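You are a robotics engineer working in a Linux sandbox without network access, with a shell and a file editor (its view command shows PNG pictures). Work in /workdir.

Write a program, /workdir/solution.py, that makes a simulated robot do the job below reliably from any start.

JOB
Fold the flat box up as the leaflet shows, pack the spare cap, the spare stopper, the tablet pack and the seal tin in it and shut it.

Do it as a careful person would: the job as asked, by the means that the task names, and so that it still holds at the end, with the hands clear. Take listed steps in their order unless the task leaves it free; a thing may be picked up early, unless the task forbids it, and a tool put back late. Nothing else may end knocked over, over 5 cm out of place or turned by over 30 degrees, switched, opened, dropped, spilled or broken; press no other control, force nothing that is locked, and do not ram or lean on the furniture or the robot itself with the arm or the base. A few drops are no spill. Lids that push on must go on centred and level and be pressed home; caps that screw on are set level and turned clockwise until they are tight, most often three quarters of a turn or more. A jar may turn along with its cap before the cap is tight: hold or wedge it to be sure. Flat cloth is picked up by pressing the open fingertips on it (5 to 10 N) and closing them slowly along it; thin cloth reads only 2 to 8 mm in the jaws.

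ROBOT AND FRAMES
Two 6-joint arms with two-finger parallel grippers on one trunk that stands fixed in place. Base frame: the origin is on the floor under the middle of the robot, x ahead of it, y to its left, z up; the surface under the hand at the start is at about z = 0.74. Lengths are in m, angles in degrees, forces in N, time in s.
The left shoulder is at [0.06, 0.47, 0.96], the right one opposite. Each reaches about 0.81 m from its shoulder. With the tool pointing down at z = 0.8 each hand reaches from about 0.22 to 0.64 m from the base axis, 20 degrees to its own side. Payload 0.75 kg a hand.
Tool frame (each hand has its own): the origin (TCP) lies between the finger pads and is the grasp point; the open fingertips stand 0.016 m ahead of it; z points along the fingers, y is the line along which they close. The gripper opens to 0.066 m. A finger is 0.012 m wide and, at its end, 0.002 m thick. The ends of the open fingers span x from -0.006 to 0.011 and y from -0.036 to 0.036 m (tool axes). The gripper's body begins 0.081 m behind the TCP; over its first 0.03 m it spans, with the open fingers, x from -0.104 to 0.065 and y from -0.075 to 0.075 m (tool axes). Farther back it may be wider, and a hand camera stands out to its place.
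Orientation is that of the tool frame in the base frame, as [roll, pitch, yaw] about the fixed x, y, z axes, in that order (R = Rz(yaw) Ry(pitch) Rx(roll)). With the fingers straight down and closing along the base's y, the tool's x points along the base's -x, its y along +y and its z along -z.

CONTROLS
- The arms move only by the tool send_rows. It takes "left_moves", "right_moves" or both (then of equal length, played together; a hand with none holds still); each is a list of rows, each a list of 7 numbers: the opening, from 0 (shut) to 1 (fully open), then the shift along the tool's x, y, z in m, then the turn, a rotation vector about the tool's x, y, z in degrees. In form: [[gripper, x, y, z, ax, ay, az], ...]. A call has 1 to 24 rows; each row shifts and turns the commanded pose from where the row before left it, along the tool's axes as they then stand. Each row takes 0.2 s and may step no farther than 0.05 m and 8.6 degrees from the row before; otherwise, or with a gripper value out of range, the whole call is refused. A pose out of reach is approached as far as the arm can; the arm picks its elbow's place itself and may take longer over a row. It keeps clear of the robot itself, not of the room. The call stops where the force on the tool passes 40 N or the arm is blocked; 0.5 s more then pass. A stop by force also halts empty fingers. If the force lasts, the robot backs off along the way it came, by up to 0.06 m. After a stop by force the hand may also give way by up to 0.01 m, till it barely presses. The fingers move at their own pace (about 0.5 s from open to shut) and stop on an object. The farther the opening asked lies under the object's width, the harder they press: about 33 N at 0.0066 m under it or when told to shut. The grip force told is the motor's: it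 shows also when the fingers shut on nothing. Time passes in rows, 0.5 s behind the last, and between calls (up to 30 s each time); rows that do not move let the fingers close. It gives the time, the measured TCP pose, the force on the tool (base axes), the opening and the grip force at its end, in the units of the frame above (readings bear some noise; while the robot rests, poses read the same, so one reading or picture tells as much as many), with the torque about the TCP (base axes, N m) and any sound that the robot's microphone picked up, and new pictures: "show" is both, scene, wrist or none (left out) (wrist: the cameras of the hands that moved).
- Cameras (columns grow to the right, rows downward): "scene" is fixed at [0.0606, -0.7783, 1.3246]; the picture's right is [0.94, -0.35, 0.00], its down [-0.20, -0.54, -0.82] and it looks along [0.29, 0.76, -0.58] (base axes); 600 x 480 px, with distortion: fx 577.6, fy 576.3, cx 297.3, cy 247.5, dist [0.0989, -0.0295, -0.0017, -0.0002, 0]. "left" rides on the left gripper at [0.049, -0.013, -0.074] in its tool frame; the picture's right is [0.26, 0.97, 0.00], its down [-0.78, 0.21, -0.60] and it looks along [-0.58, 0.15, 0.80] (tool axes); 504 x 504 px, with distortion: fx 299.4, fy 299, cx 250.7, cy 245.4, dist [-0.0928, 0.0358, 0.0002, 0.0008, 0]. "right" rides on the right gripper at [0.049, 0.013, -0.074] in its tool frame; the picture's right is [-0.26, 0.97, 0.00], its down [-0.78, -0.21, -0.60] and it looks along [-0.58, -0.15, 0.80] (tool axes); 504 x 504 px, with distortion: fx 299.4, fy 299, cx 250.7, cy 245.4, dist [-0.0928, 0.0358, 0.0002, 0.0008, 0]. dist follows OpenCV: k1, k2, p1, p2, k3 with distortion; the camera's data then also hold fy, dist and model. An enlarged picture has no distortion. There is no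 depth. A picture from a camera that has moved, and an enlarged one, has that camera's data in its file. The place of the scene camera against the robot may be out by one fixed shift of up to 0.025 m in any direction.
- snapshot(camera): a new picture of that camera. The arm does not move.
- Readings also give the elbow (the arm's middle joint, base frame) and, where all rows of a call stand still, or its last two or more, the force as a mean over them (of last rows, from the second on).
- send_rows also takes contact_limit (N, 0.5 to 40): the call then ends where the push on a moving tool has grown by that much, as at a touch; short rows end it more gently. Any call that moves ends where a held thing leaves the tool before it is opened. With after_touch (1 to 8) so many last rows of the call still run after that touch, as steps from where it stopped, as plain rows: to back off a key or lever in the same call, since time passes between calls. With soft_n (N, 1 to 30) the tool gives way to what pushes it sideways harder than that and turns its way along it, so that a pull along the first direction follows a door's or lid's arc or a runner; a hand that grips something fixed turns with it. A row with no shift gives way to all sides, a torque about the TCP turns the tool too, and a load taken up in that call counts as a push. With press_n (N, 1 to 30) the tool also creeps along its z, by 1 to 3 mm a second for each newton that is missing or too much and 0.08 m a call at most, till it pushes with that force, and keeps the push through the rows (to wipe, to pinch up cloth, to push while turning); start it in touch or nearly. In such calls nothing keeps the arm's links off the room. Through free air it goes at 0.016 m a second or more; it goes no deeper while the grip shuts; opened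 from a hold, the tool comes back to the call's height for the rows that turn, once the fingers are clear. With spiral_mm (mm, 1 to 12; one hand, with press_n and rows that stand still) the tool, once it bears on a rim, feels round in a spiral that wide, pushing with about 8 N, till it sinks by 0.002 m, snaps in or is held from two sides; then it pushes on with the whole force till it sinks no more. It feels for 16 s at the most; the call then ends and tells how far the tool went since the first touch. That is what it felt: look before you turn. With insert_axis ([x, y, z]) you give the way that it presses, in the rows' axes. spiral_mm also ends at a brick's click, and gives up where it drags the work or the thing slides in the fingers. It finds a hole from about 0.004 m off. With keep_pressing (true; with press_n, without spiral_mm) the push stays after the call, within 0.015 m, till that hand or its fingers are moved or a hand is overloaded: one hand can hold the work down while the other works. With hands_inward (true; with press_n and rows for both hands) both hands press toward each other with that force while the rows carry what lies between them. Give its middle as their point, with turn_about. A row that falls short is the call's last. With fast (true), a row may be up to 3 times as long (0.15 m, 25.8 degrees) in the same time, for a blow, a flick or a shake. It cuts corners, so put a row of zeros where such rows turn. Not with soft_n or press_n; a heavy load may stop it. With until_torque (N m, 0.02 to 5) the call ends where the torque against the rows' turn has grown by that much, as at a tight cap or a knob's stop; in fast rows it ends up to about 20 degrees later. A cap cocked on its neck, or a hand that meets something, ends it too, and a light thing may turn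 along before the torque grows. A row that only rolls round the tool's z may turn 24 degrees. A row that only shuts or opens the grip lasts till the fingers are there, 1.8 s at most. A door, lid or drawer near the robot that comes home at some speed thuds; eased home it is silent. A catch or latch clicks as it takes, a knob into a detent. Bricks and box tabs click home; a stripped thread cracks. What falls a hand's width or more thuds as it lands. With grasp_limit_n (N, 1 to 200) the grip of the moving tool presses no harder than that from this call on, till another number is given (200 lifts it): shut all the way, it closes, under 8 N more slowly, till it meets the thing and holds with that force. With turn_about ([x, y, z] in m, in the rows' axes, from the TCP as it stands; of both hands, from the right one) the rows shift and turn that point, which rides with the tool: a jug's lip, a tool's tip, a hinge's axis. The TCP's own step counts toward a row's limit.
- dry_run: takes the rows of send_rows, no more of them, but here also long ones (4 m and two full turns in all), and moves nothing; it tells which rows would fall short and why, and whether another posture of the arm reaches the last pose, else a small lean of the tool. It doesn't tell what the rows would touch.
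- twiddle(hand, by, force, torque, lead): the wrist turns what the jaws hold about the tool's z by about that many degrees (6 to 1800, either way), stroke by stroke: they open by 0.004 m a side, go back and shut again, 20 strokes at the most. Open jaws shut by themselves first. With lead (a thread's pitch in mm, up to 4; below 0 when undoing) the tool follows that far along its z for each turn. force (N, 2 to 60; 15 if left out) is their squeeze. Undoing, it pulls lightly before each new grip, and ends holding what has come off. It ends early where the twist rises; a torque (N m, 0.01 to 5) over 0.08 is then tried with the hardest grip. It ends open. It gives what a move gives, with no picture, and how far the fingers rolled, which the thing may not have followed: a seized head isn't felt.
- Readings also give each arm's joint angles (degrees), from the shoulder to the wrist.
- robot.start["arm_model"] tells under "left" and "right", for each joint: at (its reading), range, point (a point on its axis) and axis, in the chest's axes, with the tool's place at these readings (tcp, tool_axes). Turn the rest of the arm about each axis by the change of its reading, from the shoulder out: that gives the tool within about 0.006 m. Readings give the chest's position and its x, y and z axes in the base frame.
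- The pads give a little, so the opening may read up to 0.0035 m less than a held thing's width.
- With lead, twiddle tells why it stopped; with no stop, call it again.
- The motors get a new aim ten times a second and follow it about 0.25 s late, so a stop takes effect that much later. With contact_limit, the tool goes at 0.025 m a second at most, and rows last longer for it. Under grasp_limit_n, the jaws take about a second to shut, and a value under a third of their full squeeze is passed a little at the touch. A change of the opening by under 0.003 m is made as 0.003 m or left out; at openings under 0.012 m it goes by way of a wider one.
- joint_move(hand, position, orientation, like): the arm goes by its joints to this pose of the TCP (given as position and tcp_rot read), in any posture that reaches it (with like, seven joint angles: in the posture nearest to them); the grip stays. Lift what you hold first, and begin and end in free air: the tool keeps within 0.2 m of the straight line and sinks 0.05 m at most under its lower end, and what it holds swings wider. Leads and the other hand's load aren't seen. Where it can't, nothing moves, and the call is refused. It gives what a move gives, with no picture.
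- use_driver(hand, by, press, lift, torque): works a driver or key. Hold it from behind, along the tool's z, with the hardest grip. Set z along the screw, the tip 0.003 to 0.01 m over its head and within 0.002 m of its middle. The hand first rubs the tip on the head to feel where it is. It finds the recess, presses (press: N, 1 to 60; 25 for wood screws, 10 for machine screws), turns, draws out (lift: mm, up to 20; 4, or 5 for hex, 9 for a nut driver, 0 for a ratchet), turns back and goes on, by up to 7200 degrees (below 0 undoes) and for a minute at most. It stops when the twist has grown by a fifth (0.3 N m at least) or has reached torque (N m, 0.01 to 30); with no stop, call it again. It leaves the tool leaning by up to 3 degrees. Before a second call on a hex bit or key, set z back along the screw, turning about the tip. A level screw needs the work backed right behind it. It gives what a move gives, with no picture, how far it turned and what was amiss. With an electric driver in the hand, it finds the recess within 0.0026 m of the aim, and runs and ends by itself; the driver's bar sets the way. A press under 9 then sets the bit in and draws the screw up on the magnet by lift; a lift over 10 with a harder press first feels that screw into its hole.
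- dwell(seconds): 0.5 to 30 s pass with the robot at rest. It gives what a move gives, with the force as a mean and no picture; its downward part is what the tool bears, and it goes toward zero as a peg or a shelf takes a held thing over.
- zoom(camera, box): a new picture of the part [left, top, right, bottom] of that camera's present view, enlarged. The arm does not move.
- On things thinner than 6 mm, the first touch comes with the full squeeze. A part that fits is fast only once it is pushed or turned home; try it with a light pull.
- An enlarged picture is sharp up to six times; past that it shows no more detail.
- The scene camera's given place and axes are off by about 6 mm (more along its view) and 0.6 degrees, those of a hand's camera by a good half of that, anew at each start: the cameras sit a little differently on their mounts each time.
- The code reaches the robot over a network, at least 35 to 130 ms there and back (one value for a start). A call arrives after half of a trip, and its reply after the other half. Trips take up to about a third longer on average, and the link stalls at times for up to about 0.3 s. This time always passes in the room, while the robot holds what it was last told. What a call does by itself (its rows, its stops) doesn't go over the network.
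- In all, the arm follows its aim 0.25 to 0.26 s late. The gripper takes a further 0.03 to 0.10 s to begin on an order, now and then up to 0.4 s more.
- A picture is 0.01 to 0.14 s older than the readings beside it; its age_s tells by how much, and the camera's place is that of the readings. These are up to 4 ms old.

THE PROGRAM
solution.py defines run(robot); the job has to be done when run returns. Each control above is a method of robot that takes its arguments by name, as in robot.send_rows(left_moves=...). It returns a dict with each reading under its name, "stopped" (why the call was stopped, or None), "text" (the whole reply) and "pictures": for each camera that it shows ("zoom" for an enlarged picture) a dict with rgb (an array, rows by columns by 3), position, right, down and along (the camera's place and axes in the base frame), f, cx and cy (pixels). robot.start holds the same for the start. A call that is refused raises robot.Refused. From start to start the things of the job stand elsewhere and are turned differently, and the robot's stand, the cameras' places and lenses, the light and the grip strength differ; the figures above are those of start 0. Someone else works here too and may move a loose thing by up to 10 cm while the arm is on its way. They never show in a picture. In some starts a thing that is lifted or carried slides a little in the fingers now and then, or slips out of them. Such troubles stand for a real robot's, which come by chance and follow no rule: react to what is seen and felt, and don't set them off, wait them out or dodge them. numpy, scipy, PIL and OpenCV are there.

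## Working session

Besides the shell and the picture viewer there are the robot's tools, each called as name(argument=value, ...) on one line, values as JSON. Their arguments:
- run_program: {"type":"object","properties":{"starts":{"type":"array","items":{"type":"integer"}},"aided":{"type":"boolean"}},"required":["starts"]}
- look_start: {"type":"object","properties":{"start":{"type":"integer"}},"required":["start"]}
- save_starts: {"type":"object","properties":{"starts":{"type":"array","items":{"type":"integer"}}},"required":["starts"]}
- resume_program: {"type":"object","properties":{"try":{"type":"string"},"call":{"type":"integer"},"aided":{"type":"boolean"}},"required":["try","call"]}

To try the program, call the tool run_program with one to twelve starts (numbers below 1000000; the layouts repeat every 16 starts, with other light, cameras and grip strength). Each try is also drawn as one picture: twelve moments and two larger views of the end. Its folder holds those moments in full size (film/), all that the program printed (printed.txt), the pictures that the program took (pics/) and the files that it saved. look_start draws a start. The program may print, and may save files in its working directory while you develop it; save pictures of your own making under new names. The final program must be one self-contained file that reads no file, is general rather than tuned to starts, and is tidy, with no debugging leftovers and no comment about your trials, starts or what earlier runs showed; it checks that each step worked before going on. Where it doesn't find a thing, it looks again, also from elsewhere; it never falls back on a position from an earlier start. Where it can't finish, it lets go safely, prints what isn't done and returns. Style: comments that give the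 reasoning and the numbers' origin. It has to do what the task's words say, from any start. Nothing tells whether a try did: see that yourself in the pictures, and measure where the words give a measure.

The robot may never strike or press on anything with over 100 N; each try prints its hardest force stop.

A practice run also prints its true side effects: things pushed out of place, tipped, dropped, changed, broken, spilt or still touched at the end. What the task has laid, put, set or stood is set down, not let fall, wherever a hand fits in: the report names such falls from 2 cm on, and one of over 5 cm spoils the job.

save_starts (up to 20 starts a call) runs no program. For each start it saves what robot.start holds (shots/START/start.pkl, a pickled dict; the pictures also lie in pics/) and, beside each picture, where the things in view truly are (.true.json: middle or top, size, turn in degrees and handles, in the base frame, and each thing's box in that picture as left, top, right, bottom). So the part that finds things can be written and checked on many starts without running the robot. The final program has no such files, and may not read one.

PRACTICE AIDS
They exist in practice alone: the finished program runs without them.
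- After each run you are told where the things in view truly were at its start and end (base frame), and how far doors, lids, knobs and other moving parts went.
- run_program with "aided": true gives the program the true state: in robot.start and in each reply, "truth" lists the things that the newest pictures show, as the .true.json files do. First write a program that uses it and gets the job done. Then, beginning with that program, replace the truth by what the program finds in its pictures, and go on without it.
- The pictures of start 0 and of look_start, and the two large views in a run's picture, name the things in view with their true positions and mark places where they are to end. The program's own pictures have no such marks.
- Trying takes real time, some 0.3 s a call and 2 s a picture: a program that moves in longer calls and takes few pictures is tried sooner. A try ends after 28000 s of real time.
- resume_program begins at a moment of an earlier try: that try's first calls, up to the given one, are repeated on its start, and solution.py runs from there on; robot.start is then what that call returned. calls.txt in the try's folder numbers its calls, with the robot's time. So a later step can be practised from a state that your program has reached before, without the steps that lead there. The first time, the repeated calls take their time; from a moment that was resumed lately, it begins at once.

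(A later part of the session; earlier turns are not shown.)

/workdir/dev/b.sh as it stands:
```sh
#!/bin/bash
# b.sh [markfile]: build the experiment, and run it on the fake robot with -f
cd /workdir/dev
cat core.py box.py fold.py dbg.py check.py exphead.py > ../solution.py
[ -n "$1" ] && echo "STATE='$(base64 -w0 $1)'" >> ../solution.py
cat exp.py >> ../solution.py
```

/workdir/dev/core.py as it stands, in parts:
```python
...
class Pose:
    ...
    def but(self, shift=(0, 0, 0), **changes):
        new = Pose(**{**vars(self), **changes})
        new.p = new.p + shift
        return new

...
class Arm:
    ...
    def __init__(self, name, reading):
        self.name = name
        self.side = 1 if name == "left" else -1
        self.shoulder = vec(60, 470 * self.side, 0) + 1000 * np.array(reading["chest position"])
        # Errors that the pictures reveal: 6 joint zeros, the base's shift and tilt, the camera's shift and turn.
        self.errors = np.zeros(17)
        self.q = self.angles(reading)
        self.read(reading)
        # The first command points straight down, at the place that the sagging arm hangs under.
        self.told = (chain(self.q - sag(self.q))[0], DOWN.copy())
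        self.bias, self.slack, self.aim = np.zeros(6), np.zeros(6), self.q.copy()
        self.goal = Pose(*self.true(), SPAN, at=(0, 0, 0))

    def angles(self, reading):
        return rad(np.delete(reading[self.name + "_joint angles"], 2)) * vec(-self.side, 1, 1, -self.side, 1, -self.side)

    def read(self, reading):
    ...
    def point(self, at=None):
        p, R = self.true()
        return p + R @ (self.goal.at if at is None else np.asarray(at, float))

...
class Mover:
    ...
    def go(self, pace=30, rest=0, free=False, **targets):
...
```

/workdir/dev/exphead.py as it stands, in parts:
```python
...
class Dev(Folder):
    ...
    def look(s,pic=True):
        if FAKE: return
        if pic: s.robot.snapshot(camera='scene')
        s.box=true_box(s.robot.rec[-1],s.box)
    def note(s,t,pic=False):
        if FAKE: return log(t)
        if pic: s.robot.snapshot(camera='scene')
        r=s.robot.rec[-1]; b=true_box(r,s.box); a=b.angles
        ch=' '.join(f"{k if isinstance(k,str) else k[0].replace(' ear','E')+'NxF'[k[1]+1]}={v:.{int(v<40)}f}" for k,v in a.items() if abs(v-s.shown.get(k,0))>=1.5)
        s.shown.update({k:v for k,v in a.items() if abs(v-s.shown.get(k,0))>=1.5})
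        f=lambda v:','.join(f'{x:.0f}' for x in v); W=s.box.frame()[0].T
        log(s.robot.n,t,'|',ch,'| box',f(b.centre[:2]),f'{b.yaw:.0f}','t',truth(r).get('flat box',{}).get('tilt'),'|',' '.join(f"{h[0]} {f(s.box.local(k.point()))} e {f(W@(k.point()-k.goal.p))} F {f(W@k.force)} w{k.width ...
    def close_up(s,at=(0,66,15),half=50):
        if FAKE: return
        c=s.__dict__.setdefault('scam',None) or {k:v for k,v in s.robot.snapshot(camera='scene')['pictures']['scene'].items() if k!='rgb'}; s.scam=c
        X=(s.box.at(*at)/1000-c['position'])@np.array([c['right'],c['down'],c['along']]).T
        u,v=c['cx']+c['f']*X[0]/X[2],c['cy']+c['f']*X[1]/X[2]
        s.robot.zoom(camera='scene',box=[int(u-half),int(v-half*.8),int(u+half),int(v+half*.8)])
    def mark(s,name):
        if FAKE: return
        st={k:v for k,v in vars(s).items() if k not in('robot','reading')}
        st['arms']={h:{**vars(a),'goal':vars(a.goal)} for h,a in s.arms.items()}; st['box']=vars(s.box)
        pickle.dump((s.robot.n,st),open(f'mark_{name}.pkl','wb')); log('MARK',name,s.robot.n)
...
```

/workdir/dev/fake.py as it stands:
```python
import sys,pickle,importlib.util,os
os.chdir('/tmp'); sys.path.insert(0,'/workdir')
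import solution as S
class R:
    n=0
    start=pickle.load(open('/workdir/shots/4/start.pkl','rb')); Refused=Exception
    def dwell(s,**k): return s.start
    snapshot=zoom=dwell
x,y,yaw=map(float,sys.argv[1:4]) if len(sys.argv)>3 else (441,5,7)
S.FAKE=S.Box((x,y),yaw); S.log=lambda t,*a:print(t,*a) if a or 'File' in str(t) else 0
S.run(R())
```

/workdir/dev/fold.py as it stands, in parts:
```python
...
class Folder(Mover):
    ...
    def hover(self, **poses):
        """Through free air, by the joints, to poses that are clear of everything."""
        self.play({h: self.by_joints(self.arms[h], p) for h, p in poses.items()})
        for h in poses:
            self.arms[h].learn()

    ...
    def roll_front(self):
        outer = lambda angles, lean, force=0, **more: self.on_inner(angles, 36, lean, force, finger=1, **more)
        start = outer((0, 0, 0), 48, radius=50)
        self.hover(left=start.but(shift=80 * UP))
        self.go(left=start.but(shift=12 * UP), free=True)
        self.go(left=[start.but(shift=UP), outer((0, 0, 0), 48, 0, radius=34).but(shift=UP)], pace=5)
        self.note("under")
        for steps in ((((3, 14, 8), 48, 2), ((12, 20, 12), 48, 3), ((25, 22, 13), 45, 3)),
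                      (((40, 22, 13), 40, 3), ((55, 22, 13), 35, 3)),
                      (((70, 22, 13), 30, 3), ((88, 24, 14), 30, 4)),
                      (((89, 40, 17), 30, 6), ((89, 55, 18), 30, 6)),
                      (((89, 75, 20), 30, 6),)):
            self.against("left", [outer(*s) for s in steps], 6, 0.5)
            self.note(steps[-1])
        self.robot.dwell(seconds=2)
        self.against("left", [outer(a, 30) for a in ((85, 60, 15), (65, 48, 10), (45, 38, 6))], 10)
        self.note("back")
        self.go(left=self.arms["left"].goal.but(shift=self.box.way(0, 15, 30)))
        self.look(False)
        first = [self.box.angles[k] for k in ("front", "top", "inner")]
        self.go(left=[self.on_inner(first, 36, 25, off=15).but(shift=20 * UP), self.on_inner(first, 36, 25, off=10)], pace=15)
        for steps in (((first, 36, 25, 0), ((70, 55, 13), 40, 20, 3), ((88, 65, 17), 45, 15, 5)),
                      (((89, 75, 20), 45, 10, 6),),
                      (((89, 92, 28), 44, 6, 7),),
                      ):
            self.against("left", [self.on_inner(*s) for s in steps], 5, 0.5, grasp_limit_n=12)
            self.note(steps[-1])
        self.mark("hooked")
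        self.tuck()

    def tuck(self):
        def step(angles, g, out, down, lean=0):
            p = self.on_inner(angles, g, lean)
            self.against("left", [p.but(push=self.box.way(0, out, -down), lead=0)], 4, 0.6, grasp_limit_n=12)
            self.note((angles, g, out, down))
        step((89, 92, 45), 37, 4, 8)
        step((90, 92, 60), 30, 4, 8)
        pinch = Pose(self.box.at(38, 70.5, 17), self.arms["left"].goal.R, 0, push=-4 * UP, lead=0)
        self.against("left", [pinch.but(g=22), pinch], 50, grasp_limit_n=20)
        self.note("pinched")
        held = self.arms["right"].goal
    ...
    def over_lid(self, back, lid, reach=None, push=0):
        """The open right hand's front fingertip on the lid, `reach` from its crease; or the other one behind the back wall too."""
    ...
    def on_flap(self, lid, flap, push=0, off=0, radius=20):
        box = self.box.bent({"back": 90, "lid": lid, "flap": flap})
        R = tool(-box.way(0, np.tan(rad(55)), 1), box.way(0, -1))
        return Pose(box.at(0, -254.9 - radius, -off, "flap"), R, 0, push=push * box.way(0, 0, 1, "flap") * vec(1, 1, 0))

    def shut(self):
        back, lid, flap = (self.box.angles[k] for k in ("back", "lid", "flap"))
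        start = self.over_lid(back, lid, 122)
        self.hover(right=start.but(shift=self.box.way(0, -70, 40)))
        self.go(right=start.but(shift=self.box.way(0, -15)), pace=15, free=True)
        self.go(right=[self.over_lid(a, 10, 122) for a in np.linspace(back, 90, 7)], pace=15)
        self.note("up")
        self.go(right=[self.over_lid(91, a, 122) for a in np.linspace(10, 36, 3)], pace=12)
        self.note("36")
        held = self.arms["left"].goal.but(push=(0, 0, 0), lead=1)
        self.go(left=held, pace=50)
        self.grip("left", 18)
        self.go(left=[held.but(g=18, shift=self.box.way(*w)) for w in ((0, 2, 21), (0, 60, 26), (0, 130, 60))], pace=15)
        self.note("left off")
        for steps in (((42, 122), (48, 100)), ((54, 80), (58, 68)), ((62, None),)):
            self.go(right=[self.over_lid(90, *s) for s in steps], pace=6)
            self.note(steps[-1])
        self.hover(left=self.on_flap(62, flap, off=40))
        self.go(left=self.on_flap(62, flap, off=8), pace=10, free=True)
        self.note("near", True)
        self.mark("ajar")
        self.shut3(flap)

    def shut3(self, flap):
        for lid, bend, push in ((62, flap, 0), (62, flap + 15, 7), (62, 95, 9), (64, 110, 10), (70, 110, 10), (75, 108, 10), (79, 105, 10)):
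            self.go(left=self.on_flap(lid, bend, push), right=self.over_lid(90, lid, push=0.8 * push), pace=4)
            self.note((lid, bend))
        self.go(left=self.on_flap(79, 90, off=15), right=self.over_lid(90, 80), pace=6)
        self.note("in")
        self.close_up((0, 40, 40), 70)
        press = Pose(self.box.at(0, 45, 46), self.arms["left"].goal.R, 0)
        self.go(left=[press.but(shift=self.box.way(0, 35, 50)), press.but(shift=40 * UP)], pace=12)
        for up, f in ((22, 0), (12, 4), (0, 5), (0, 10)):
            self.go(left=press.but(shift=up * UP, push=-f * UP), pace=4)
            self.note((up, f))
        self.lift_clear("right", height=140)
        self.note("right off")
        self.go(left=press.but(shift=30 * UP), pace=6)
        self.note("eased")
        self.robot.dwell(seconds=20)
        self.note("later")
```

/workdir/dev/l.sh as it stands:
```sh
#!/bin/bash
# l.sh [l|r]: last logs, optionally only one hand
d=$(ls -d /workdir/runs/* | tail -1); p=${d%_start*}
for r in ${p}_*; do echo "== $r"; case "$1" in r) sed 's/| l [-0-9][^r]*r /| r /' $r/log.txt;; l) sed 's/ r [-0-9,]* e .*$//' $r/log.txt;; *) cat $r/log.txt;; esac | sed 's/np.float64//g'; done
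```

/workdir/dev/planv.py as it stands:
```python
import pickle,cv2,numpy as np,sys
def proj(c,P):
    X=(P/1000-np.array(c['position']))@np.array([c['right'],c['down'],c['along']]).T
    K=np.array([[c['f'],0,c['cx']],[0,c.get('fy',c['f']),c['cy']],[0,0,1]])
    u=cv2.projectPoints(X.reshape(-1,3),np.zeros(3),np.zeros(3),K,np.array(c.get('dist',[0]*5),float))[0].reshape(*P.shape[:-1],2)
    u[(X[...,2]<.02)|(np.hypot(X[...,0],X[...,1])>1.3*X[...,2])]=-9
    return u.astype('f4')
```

resume_program(try="046_start4", call=301, aided=true)

```text
start 4: the program ran to its end; ended at 782 s after 38 calls; force stops 0; side effects: none; picture: runs/047_start4/film.png
truly, at the start (base frame, m): flat box middle [0.441, 0.005, 0.741], turned -173.0 degrees; spare cap middle [0.39, 0.353, 0.752], turned 129.0 degrees; flat box inside top [0.442, 0.003, 0.743], turned -173.0 degrees; spare stopper middle [0.501, 0.221, 0.753], turned 144.0 degrees; tablet pack middle [0.339, -0.312, 0.75], turned -94.0 degrees; seal tin middle [0.435, -0.375, 0.749], turned -31.0 degrees; flat box wall top middle [0.426, 0.125, 0.741], turned to -0.0 degrees (shut 90.0, open 0.0); flat box inner wall middle [0.423, 0.149, 0.741], turned to 0.0 degrees (shut 90.0, open 0.0); flat box front wall middle [0.429, 0.1, 0.741], turned to -0.0 degrees (shut 90.0, open 0.0); flat box right front ear middle [0.317, 0.088, 0.741], turned to -0.0 degrees (shut 90.0, open 0.0); flat box right back ear middle [0.341, -0.103, 0.741], turned to 0.0 degrees (shut 90.0, open 0.0); flat box left front ear middle [0.541, 0.116, 0.741], turned to -0.0 degrees (shut 90.0, open 0.0); flat box right side middle [0.329, -0.009, 0.741], turned to 0.0 degrees (shut 90.0, open 0.0); flat box right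 lid wing middle [0.363, -0.195, 0.741], turned to 0.0 degrees (shut 90.0, open 0.0); flat box back wall middle [0.453, -0.09, 0.741], turned to -0.0 degrees (shut 90.0, open 0.0); flat box left side middle [0.554, 0.019, 0.741], turned to 0.0 degrees (shut 90.0, open 0.0)
truly, at the end (base frame, m): flat box middle [0.392, 0.036, 0.741], turned 174.0 degrees; spare cap middle [0.37, 0.446, 0.752], turned 129.0 degrees; flat box inside top [0.392, 0.035, 0.743], turned 174.0 degrees; tablet pack middle [0.329, -0.44, 0.75], turned -94.0 degrees; flat box right front ear middle [0.336, 0.114, 0.763], turned to 89.5 degrees (shut 90.0, open 0.0); flat box wall top middle [0.4, 0.107, 0.785], turned to 81.7 degrees (shut 90.0, open 0.0); flat box front wall middle [0.4, 0.11, 0.763], turned to 89.4 degrees (shut 90.0, open 0.0); flat box inner wall middle [0.4, 0.103, 0.764], turned to 97.2 degrees (shut 90.0, open 0.0); flat box lid middle [0.382, -0.051, 0.842], turned to 51.9 degrees (shut 90.0, open 0.0); flat box lid flap middle [0.385, -0.029, 0.925], turned to 13.6 degrees (shut 90.0, open 0.0); flat box right lid wing middle [0.299, -0.025, 0.841], turned to 93.6 degrees (shut 90.0, open 0.0); flat box right side middle [0.301, 0.047, 0.763], turned to 89.0 degrees (shut 90.0, open 0.0); flat box back wall middle [0.382, -0.051, 0.758], turned to 49.9 degrees (shut 90.0, open 0.0); flat box left lid wing middle [0.468, -0.044, 0.842], turned to 99.7 degrees (shut 90.0, open 0.0); flat box right back ear middle [0.317, -0.027, 0.763], turned to 87.6 degrees (shut 90.0, open 0.0); flat box left side middle [0.483, 0.026, 0.763], turned to 89.0 degrees (shut 90.0, open 0.0)
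truly, parts that move: flat box wall top turns from 90 (shut) to 0 (open) degrees: -0 at the start, -0 to 83.2 on the way, 81.7 at the end; flat box inner wall turns from 90 (shut) to 0 (open) degrees: 0 at the start, 0 to 97.5 on the way, 97.2 at the end; flat box front wall turns from 90 (shut) to 0 (open) degrees: -0 at the start, -0 to 89.5 on the way, 89.4 at the end; flat box right front ear turns from 90 (shut) to 0 (open) degrees: -0 at the start, -0 to 89.5 on the way, 89.5 at the end; flat box right back ear turns from 90 (shut) to 0 (open) degrees: 0 at the start, 0 to 90 on the way, 87.6 at the end; flat box left front ear turns from 90 (shut) to 0 (open) degrees: -0 at the start, -0 to 89.5 on the way, 89.5 at the end; flat box right side turns from 90 (shut) to 0 (open) degrees: 0 at the start, 0 to 89 on the way, 89 at the end; flat box right lid wing turns from 90 (shut) to 0 (open) degrees: 0 at the start, 0 to 94.4 on the way, 93.6 at the end
```

```bash
cd /workdir/dev; ./l.sh | cut -c1-170
```

```text
== /workdir/runs/047_start4
302 start |  | box 389,25 -1 t 0 | l 39,30,80 e 1,0,-1 F 0,-1,-6 w47 r -1,-356,204 e 2,-1,4 F 1,0,-1 w64
306 holding | inner=98 | box 389,23 -1 t 0 | l -42,69,33 e 1,-2,0 F 1,-2,6 w8 r -1,-356,204 e 2,-1,4 F 1,1,-1 w64
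309 up | back=91 lid=8.8 | box 389,23 -1 t 0 | l -42,69,33 e 1,-2,0 F 2,-1,5 w8 r 1,-55,167 e 1,-0,2 F -6,-6,2 w64
310 36 | lid=34.9 | box 389,23 -1 t 0 | l -42,69,33 e 1,-2,0 F 1,-1,6 w8 r 2,-2,146 e 2,-1,3 F -6,-9,2 w64
313 left off | inner=96 lid=33.1 backEN=90 | box 389,29 -2 t 0 | l -41,198,94 e 2,-3,1 F 3,-7,-4 w19 r 2,-0,147 e 2,1,4 F -5,-6,2 w64
314 (48, 100) | lid=43 | box 389,30 -2 t 0 | l -42,198,94 e 1,-2,1 F 2,-7,-5 w19 r 0,1,119 e 0,2,6 F -1,-2,4 w64
315 (58, 68) | lid=51 | box 389,30 -2 t 0 | l -42,199,94 e 1,-2,1 F 4,-5,-5 w19 r 1,-13,88 e 1,4,7 F 1,1,4 w64
316 (62, None) | lid=54 | box 389,30 -2 t 0 | l -42,199,94 e 1,-2,1 F 2,-6,-5 w19 r 1,-17,80 e 1,3,6 F -1,-2,5 w64
319 near | lid=56 flap=69 | box 389,30 -2 t 0 | l 1,71,105 e 1,1,-1 F -6,4,4 w0 r 1,-18,78 e 1,2,4 F -2,-2,4 w64
MARK ajar 319
320 (62, 61.2) | flap=80 | box 389,30 -2 t 0 | l 2,67,100 e 2,2,0 F -6,6,4 w0 r 1,-18,78 e 1,2,3 F -2,-4,3 w64
321 (62, 76.2) | flap=99 | box 388,31 -1 t 0 | l 1,59,97 e 1,-3,2 F -4,8,3 w0 r 0,-17,78 e 0,4,4 F -2,-7,4 w66
322 (62, 95) | lid=58 flap=116 | box 387,27 -2 t 0 | l -3,51,95 e -3,-6,4 F -5,10,5 w0 r -2,-15,78 e -2,5,3 F 3,-1,4 w66
323 (64, 110) | lid=56 flap=140 | box 386,31 -2 t 0 | l -8,42,89 e -8,-11,4 F -6,8,2 w0 r -2,-11,81 e -2,9,8 F -5,-11,4 w66
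324 (70, 110) | lid=60 flap=144 | box 384,35 -3 t 0 | l -10,41,77 e -10,-16,6 F 3,2,2 w0 r -5,-3,79 e -5,13,12 F -7,-11,4 w66
325 (75, 108) | lid=64 flap=142 | box 383,35 -3 t 0 | l -12,44,66 e -12,-16,6 F 2,1,3 w0 r -7,2,75 e -7,15,13 F -6,-11,4 w66
326 (79, 105) | lid=69 flap=140 | box 382,33 -3 t 0 | l -12,45,56 e -12,-17,6 F 1,1,3 w0 r -8,4,71 e -8,17,13 F -8,-11,2 w66
327 in | back=89 lid=72 flap=80 | box 385,30 -5 t 0 | l 1,79,56 e 1,-2,2 F 6,-5,-8 w0 r -5,-2,68 e -5,10,11 F -8,-5,8 w66
330 (22, 0) | lid=80 flap=72 | box 385,30 -5 t 0 | l 2,42,72 e 2,-3,4 F -6,3,8 w0 r -4,-2,67 e -4,10,11 F -6,-6,6 w66
331 (12, 4) | back=87 lid=88 flap=40 | box 385,30 -5 t 0 | l 1,44,57 e 1,-1,-1 F -5,4,8 w0 r -4,-3,67 e -4,9,10 F -6,-6,6 w66
332 (0, 5) | lid=91 flap=7.2 | box 385,29 -5 t 0 | l 2,43,50 e 2,-2,4 F -6,6,14 w0 r -4,-3,67 e -4,9,10 F -4,-2,6 w66
333 (0, 10) | flap=-17.4 | box 385,29 -5 t 0 | l 2,43,47 e 2,-2,1 F -4,4,14 w0 r -4,-3,67 e -4,9,10 F -4,-3,5 w66
334 right off |  | box 385,29 -5 t 0 | l 2,43,47 e 2,-2,1 F -4,4,16 w0 r -1,-10,143 e -1,2,3 F -0,0,-5 w66
335 eased | lid=80 flap=7.9 | box 385,30 -5 t 0 | l 1,44,78 e 1,-1,2 F 7,-6,-6 w0 r -1,-10,144 e -1,2,4 F 2,3,-4 w66
336 later |  | box 385,30 -5 t 0 | l 1,44,78 e 1,-1,2 F 7,-6,-6 w0 r -1,-10,144 e -1,2,4 F 2,3,-4 w66
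339 end | back=50 lid=52 flap=13.6 backEN=88 | box 392,36 -6 t 0 | l -60,273,152 e 4,-1,2 F 6,-6,-2 w66 r -52,-324,152 e 2,2,2 F 6,5,-1 w66
```

```bash
cd /workdir/dev; cat >> core.py <<'E'

    def steer(self, tolerance=1.5, pace=4, **poses):
        """Goes to the poses against an unknown load: what is missing is added to the command, call by call."""
        for _ in range(4):
            self.go(pace=pace, **{h: p.but(shift=self.arms[h].trim) for h, p in poses.items()})
            missing = {h: p.p - self.arms[h].point(p.at) for h, p in poses.items()}
            for h, m in missing.items():
                self.arms[h].trim = np.clip(self.arms[h].trim + 0.7 * m, -25, 25)
            if max(map(np.linalg.norm, missing.values())) < tolerance:
                return True
        return False
E
sed -i 's/self.bias, self.slack, self.aim = np.zeros(6), np.zeros(6), self.q.copy()/self.bias, self.slack, self.aim, self.trim = np.zeros(6), np.zeros(6), self.q.copy(), np.zeros(3)/' core.py
python - <<'E'
s=open('fold.py').read()
i=s.index("        for steps in (((42, 122)"); j=s.index('        self.close_up((0, 40, 40), 70)')
s=s[:i]+'''        self.look(False)
        for steps in (((42, 122), (48, 100)), ((54, 80), (58, 68))):
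            self.go(right=[self.over_lid(90, *s) for s in steps], pace=6)
            self.note(steps[-1])
        self.hover(left=self.on_flap(62, flap, off=45))
        self.look(False)
        self.steer(right=self.over_lid(90, 64))
        self.note("64")
        self.mark("ajar")
        self.shut3(flap)

    def shut3(self, flap):
        self.look(False)
        lid = self.box.angles["lid"]
        self.go(left=self.on_flap(lid, flap, off=6), pace=10, free=True)
        self.note("near")
        for lid, bend, push in ((lid, flap + 15, 4), (lid, 92, 6), (lid + 2, 106, 6), (70, 108, 6), (75, 106, 6), (79, 103, 6)):
            self.steer(2, left=self.on_flap(lid, bend, push), right=self.over_lid(90, lid, push=0.5 * push))
            self.note((lid, bend, self.arms["left"].trim.round(), self.arms["right"].trim.round()))
        self.go(left=self.on_flap(79, 90, off=15), right=self.over_lid(90, 80), pace=6)
        self.note("in")
'''+s[j:]
open('fold.py','w').write(s)
E
./b.sh; python fake.py 389 25 -1 | sed 's/l front.*ear., -1):8(finger)//'| cut -c1-200 | tail -5;  ./b.sh ../runs/046_start4/mark_packed.pkl
```

```text
   CLEAR shut 731  l ('wing', -1):9(rail)
   CLEAR shut 734  l ('wing', -1):9(rail)
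   CLEAR shut 736 l lid:11(rail) l ('wing', -1):8(rail)
   CLEAR shut 742 left wrist:3
   CLEAR stand_by 382 left wrist:6
```

resume_program(try="046_start4", call=301, aided=true)

```text
start 4: the program ran to its end; ended at 794 s after 50 calls; force stops 0; side effects: none; picture: runs/048_start4/film.png
truly, at the start (base frame, m): flat box middle [0.441, 0.005, 0.741], turned -173.0 degrees; spare cap middle [0.39, 0.353, 0.752], turned 129.0 degrees; flat box inside top [0.442, 0.003, 0.743], turned -173.0 degrees; spare stopper middle [0.501, 0.221, 0.753], turned 144.0 degrees; tablet pack middle [0.339, -0.312, 0.75], turned -94.0 degrees; seal tin middle [0.435, -0.375, 0.749], turned -31.0 degrees; flat box wall top middle [0.426, 0.125, 0.741], turned to -0.0 degrees (shut 90.0, open 0.0); flat box inner wall middle [0.423, 0.149, 0.741], turned to 0.0 degrees (shut 90.0, open 0.0); flat box front wall middle [0.429, 0.1, 0.741], turned to -0.0 degrees (shut 90.0, open 0.0); flat box right front ear middle [0.317, 0.088, 0.741], turned to -0.0 degrees (shut 90.0, open 0.0); flat box right back ear middle [0.341, -0.103, 0.741], turned to 0.0 degrees (shut 90.0, open 0.0); flat box left front ear middle [0.541, 0.116, 0.741], turned to -0.0 degrees (shut 90.0, open 0.0); flat box right side middle [0.329, -0.009, 0.741], turned to 0.0 degrees (shut 90.0, open 0.0); flat box right lid wing middle [0.363, -0.195, 0.741], turned to 0.0 degrees (shut 90.0, open 0.0); flat box back wall middle [0.453, -0.09, 0.741], turned to -0.0 degrees (shut 90.0, open 0.0); flat box left side middle [0.554, 0.019, 0.741], turned to 0.0 degrees (shut 90.0, open 0.0)
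truly, at the end (base frame, m): flat box middle [0.388, 0.035, 0.741], turned 176.0 degrees; spare cap middle [0.37, 0.446, 0.752], turned 129.0 degrees; flat box inside top [0.388, 0.033, 0.743], turned 176.0 degrees; spare stopper middle [0.43, 0.062, 0.756], turned 95.0 degrees; tablet pack middle [0.329, -0.44, 0.75], turned -94.0 degrees; seal tin middle [0.423, 0.005, 0.752], turned 11.0 degrees; flat box wall top middle [0.393, 0.106, 0.785], turned to 81.8 degrees (shut 90.0, open 0.0); flat box right front ear middle [0.328, 0.11, 0.763], turned to 89.5 degrees (shut 90.0, open 0.0); flat box front wall middle [0.393, 0.109, 0.763], turned to 89.4 degrees (shut 90.0, open 0.0); flat box inner wall middle [0.392, 0.102, 0.764], turned to 97.1 degrees (shut 90.0, open 0.0); flat box lid flap middle [0.392, 0.097, 0.762], turned to 84.7 degrees (shut 90.0, open 0.0); flat box right side middle [0.297, 0.04, 0.763], turned to 89.5 degrees (shut 90.0, open 0.0); flat box right lid wing middle [0.302, 0.035, 0.766], turned to 93.9 degrees (shut 90.0, open 0.0); flat box back wall middle [0.384, -0.04, 0.763], turned to 87.3 degrees (shut 90.0, open 0.0); flat box lid middle [0.388, 0.028, 0.782], turned to 94.8 degrees (shut 90.0, open 0.0); flat box left back ear middle [0.451, -0.04, 0.763], turned to 89.6 degrees (shut 90.0, open 0.0)
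truly, parts that move: flat box wall top turns from 90 (shut) to 0 (open) degrees: -0 at the start, -0 to 83.2 on the way, 81.8 at the end; flat box inner wall turns from 90 (shut) to 0 (open) degrees: 0 at the start, 0 to 97.4 on the way, 97.1 at the end; flat box front wall turns from 90 (shut) to 0 (open) degrees: -0 at the start, -0 to 89.6 on the way, 89.4 at the end; flat box right front ear turns from 90 (shut) to 0 (open) degrees: -0 at the start, -0 to 89.6 on the way, 89.5 at the end; flat box right back ear turns from 90 (shut) to 0 (open) degrees: 0 at the start, 0 to 90.1 on the way, 89.6 at the end; flat box left front ear turns from 90 (shut) to 0 (open) degrees: -0 at the start, -0 to 89.6 on the way, 89.5 at the end; flat box right side turns from 90 (shut) to 0 (open) degrees: 0 at the start, 0 to 89.5 on the way, 89.5 at the end; flat box right lid wing turns from 90 (shut) to 0 (open) degrees: 0 at the start, 0 to 94.3 on the way, 93.9 at the end
```

```bash
cd /workdir/dev; ./l.sh | cut -c1-200 | tail -22
```

```text
310 36 | lid=34.3 backEN=88 backEF=90 | box 389,23 0 t 0 | l -42,68,34 e 1,-2,1 F 1,-3,8 w9 r 3,-3,147 e 3,-2,4 F -6,-8,2 w64
313 left off | inner=96 backEN=90 | box 387,28 -2 t 0 | l -42,199,94 e 1,-1,1 F 2,-7,-5 w19 r 1,-1,147 e 1,0,5 F -5,-6,1 w64
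314 (48, 100) | lid=43 | box 387,30 -2 t 0 | l -43,196,94 e 1,-1,1 F 2,-6,-5 w19 r 0,1,120 e 0,2,8 F 1,1,5 w64
315 (58, 68) | lid=51 | box 387,30 -2 t 0 | l -44,197,94 e 1,-0,1 F 1,-6,-4 w19 r 1,-14,90 e 1,3,8 F 2,1,4 w64
320 64 | lid=62 | box 387,32 -2 t 0 | l 3,88,135 e 3,0,-2 F -6,3,2 w0 r -0,-20,72 e 3,3,6 F 5,4,-1 w66
MARK ajar 320
321 near |  | box 387,32 -2 t 0 | l 1,69,103 e 1,1,-1 F -6,5,3 w0 r -0,-22,72 e 3,2,6 F 5,4,-1 w66
324 (62.0, 76.2, array([ 1.,  5., -2.]), array([ 1., -4., -6.])) | flap=69 | box 388,30 -2 t 0 | l -0,61,96 e -1,-5,2 F -1,0,3 w0 r -1,-19,74 e -2,4,6 F -7,-7,2 w66
325 (62.0, 92, array([ 2.,  5., -3.]), array([ 2., -5., -6.])) | flap=81 | box 388,30 -2 t 0 | l -0,58,94 e -1,-5,4 F -5,7,5 w0 r -1,-19,74 e -2,5,5 F -2,-2,1 w66
329 (64.0, 106, array([ 2.,  7., -4.]), array([-1.,  0., -2.])) | back=84 lid=71 flap=93 | box 389,31 -2 t 1 | l -1,55,84 e -2,-7,4 F 2,2,4 w0 r 2,-20,72 e 2,-1,2 F -6,-11,0 w66
333 (70, 108, array([ 5.,  8., -3.]), array([-5., -3., -8.])) | lid=77 flap=95 | box 389,31 -3 t 0 | l 0,58,72 e -4,-8,3 F -4,5,3 w0 r 0,-17,65 e 4,3,7 F 6,3,2 w66
335 (75, 106, array([ 3.,  7., -4.]), array([-2., -1., -6.])) | back=87 lid=79 flap=90 | box 388,30 -3 t 0 | l 1,62,59 e -3,-7,4 F 2,2,3 w0 r -1,-14,61 e 2,1,6 F -7,-12,3 w66
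338 (79, 103, array([ 3.,  5., -2.]), array([-1., -5., -9.])) | back=90 flap=100 | box 388,31 -3 t 0 | l 0,62,49 e -3,-5,1 F -2,5,-4 w0 r -1,-11,59 e 1,5,10 F -0,-2,5 w66
339 in | back=86 lid=81 flap=90 | box 389,34 -4 t 0 | l 2,80,55 e 2,-1,1 F 6,-4,-8 w0 r 0,-10,62 e 0,2,5 F -7,-9,2 w66
342 (22, 0) | lid=83 | box 389,34 -4 t 0 | l 2,44,70 e 2,-1,2 F -6,4,6 w0 r 1,-10,62 e 1,3,5 F -7,-7,0 w66
343 (12, 4) | lid=89 | box 389,34 -4 t 0 | l 2,46,56 e 2,1,-2 F -2,3,5 w0 r 1,-9,62 e 1,3,5 F -5,-7,2 w66
344 (0, 5) | back=88 lid=94 flap=85 | box 389,34 -4 t 0 | l 1,47,42 e 1,2,-4 F -5,5,8 w0 r 1,-9,62 e 1,3,5 F -6,-6,1 w66
345 (0, 10) |  | box 389,34 -4 t 0 | l 1,47,42 e 1,2,-4 F -6,5,12 w0 r 1,-9,62 e 1,3,5 F -4,-6,1 w66
346 right off | back=91 sideN=90 | box 389,34 -4 t 0 | l 1,46,42 e 1,1,-4 F -4,3,11 w0 r -1,-11,143 e -1,1,3 F 1,2,-6 w66
347 eased |  | box 388,35 -4 t 0 | l 1,45,76 e 1,-0,0 F 7,-3,-6 w0 r -1,-11,145 e -1,1,5 F 0,-0,-5 w66
348 later |  | box 388,35 -4 t 0 | l 1,45,76 e 1,-0,0 F 7,-3,-6 w0 r -1,-11,145 e -1,1,5 F 0,-0,-5 w66
351 end | back=87 | box 388,35 -4 t 0 | l -62,265,152 e 5,-1,2 F 7,-4,-2 w66 r -43,-332,152 e 3,2,2 F 7,4,-2 w66
```

```bash
cd /workdir/dev
cp fold.py fold_v1.py; cp core.py core_v1.py; cat overview.py; cat errfit3.py; python overview.py; ls -la /tmp/*.png | tail -30
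```

```text
import pickle,cv2,numpy as np,json
from planv import proj
out=[]
for st in range(16):
    s=pickle.load(open(f'../shots/{st}/start.pkl','rb')); c=s['pictures']['scene']
    k=2.6
    X,Y=np.meshgrid(np.arange(780,100,-k),np.arange(560,-560,-k),indexing='ij')
    im=cv2.remap(np.array(c['rgb']),*proj(c,np.dstack([X,Y,X*0+741])).transpose(2,0,1),1)[...,::-1].copy()
    px=lambda x,y:(int((560-y)/k),int((780-x)/k))
    for x in(200,300,400,500,600): cv2.line(im,px(x,560),px(x,520),(0,255,255),1); cv2.putText(im,str(x),px(x,560),0,.35,(0,255,255))
    for y in(-400,-200,0,200,400): cv2.line(im,px(100,y),px(130,y),(0,255,255),1); cv2.putText(im,str(y),px(110,y),0,.35,(0,255,255))
    T=json.load(open(f'../shots/{st}/pics/000_scene.true.json'))['things']
    for t in T:
        if t['name'] in('spare cap','spare stopper','tablet pack','seal tin'): cv2.circle(im,px(*np.array(t['centre'][:2])*1000),int(t['size'][0]*500/k),(0,0,255),1)
    b=[t for t in T if t['name']=='flat box'][0]
    cv2.putText(im,f"{st} ({b['centre'][0]*1000:.0f},{b['centre'][1]*1000:.0f}) {b['yaw']%360-180:.0f}",(40,15),0,.5,(0,255,255)); out.append(im)
cv2.imwrite('/tmp/m.png',np.vstack([np.hstack(out[i:i+4]) for i in range(0,16,4)]))
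print({t['name'] for t in T if not t['name'].startswith('flat box')})
from errfit2 import *
for run in ('006_start4','006_start10'):
    for h in HANDS:
        S=[f for f in D if f['run']==run and f['h']==h]; Rt,pt=prep(S)
        def err(x,f):
            p,R=fk(h,f['q']+x[:6]); B=Rot.from_rotvec([x[15],x[16],0]).as_matrix(); p=B@(p-SH[h])+SH[h]+x[12:15];R=B@R
            cp=p+R@(pt+x[6:9]);cR=R@Rot.from_rotvec(x[9:12]).as_matrix()@Rt
            c=f['cam'];return np.r_[cp-c['position'],Rot.from_matrix(cR@np.array([c['right'],c['down'],c['along']])).as_rotvec()]
        pri=np.r_[[.05]*6,[.004]*3,[.007]*3,[.01]*3,.02,.02]
        x=least_squares(lambda x:np.r_[np.concatenate([f['L']@err(x,f) for f in S]),x/pri],np.zeros(17),loss='soft_l1').x
        E=np.array([err(x,f) for f in S])
        print(run,h,'off',np.degrees(x[:6]),'cam',x[6:9]*1000,np.degrees(x[9:12]),'base',x[12:15]*1000,np.degrees(x[15:]),'\n    med',np.median(np.abs(E),0)*([1000]*3+[57.3]*3))
        y=-np.concatenate([f['L']@err(x,f) for f in S]);TT=[terms(f,h,f['q']+x[:6],f['cam']['position']) for f in S]
        C={k:np.concatenate([f['L']@T[k] for f,T in zip(S,TT)]) for k in TT[0]}
        sel=[k for k in C if k[:3] in('off','cam','bas')];n0=len(sel)
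        def cost(sel):
            A=np.array([C[k] for k in sel]).T;w=np.linalg.solve(A.T@A+1000*np.eye(len(sel)),A.T@y);return ((y-A@w)**2).sum(),w
        s=f'    {cost(sel)[0]:.0f}'
        for it in range(6):
            k=min((k for k in C if k not in sel),key=lambda k:cost(sel+[k])[0]);sel.append(k);s+=f' +{k} {cost(sel)[0]:.0f}'
        print(s,np.degrees(cost(sel)[1][n0:]))
        ims=np.array([rgb(f['c']).mean(2) for f in S]); cv2.imwrite(f'/tmp/f_{run}_{h}.png',np.percentile(ims,90,axis=0).astype('u1'))
        f=S[0];c=f['c'];R=rpy(f['r'][h+'_tcp_rot']);p=np.array(f['r'][h+'_position'])
        print('    tips',project(c,[p+R@[a,b,.016] for a in(.005,-.006) for b in(-.033,.033)]).ravel())
{'spare stopper', 'tablet pack', 'spare cap', 'seal tin'}
-rw-r--r-- 1 agent agent   71882 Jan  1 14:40 /tmp/a.png
-rw-r--r-- 1 agent agent  105376 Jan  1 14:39 /tmp/f_006_start10_left.png
-rw-r--r-- 1 agent agent  111330 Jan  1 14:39 /tmp/f_006_start10_right.png
-rw-r--r-- 1 agent agent  112694 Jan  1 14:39 /tmp/f_006_start4_left.png
-rw-r--r-- 1 agent agent   96045 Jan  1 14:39 /tmp/f_006_start4_right.png
-rw-r--r-- 1 agent agent 2366498 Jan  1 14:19 /tmp/leaf.png
-rw-r--r-- 1 agent agent 2167747 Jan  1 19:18 /tmp/m.png
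-rw-r--r-- 1 agent agent 1586362 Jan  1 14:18 /tmp/m0.png
-rw-r--r-- 1 agent agent 1758630 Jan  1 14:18 /tmp/m1.png
-rw-r--r-- 1 agent agent 1645080 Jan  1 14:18 /tmp/m2.png
-rw-r--r-- 1 agent agent 1557919 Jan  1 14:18 /tmp/m3.png
```

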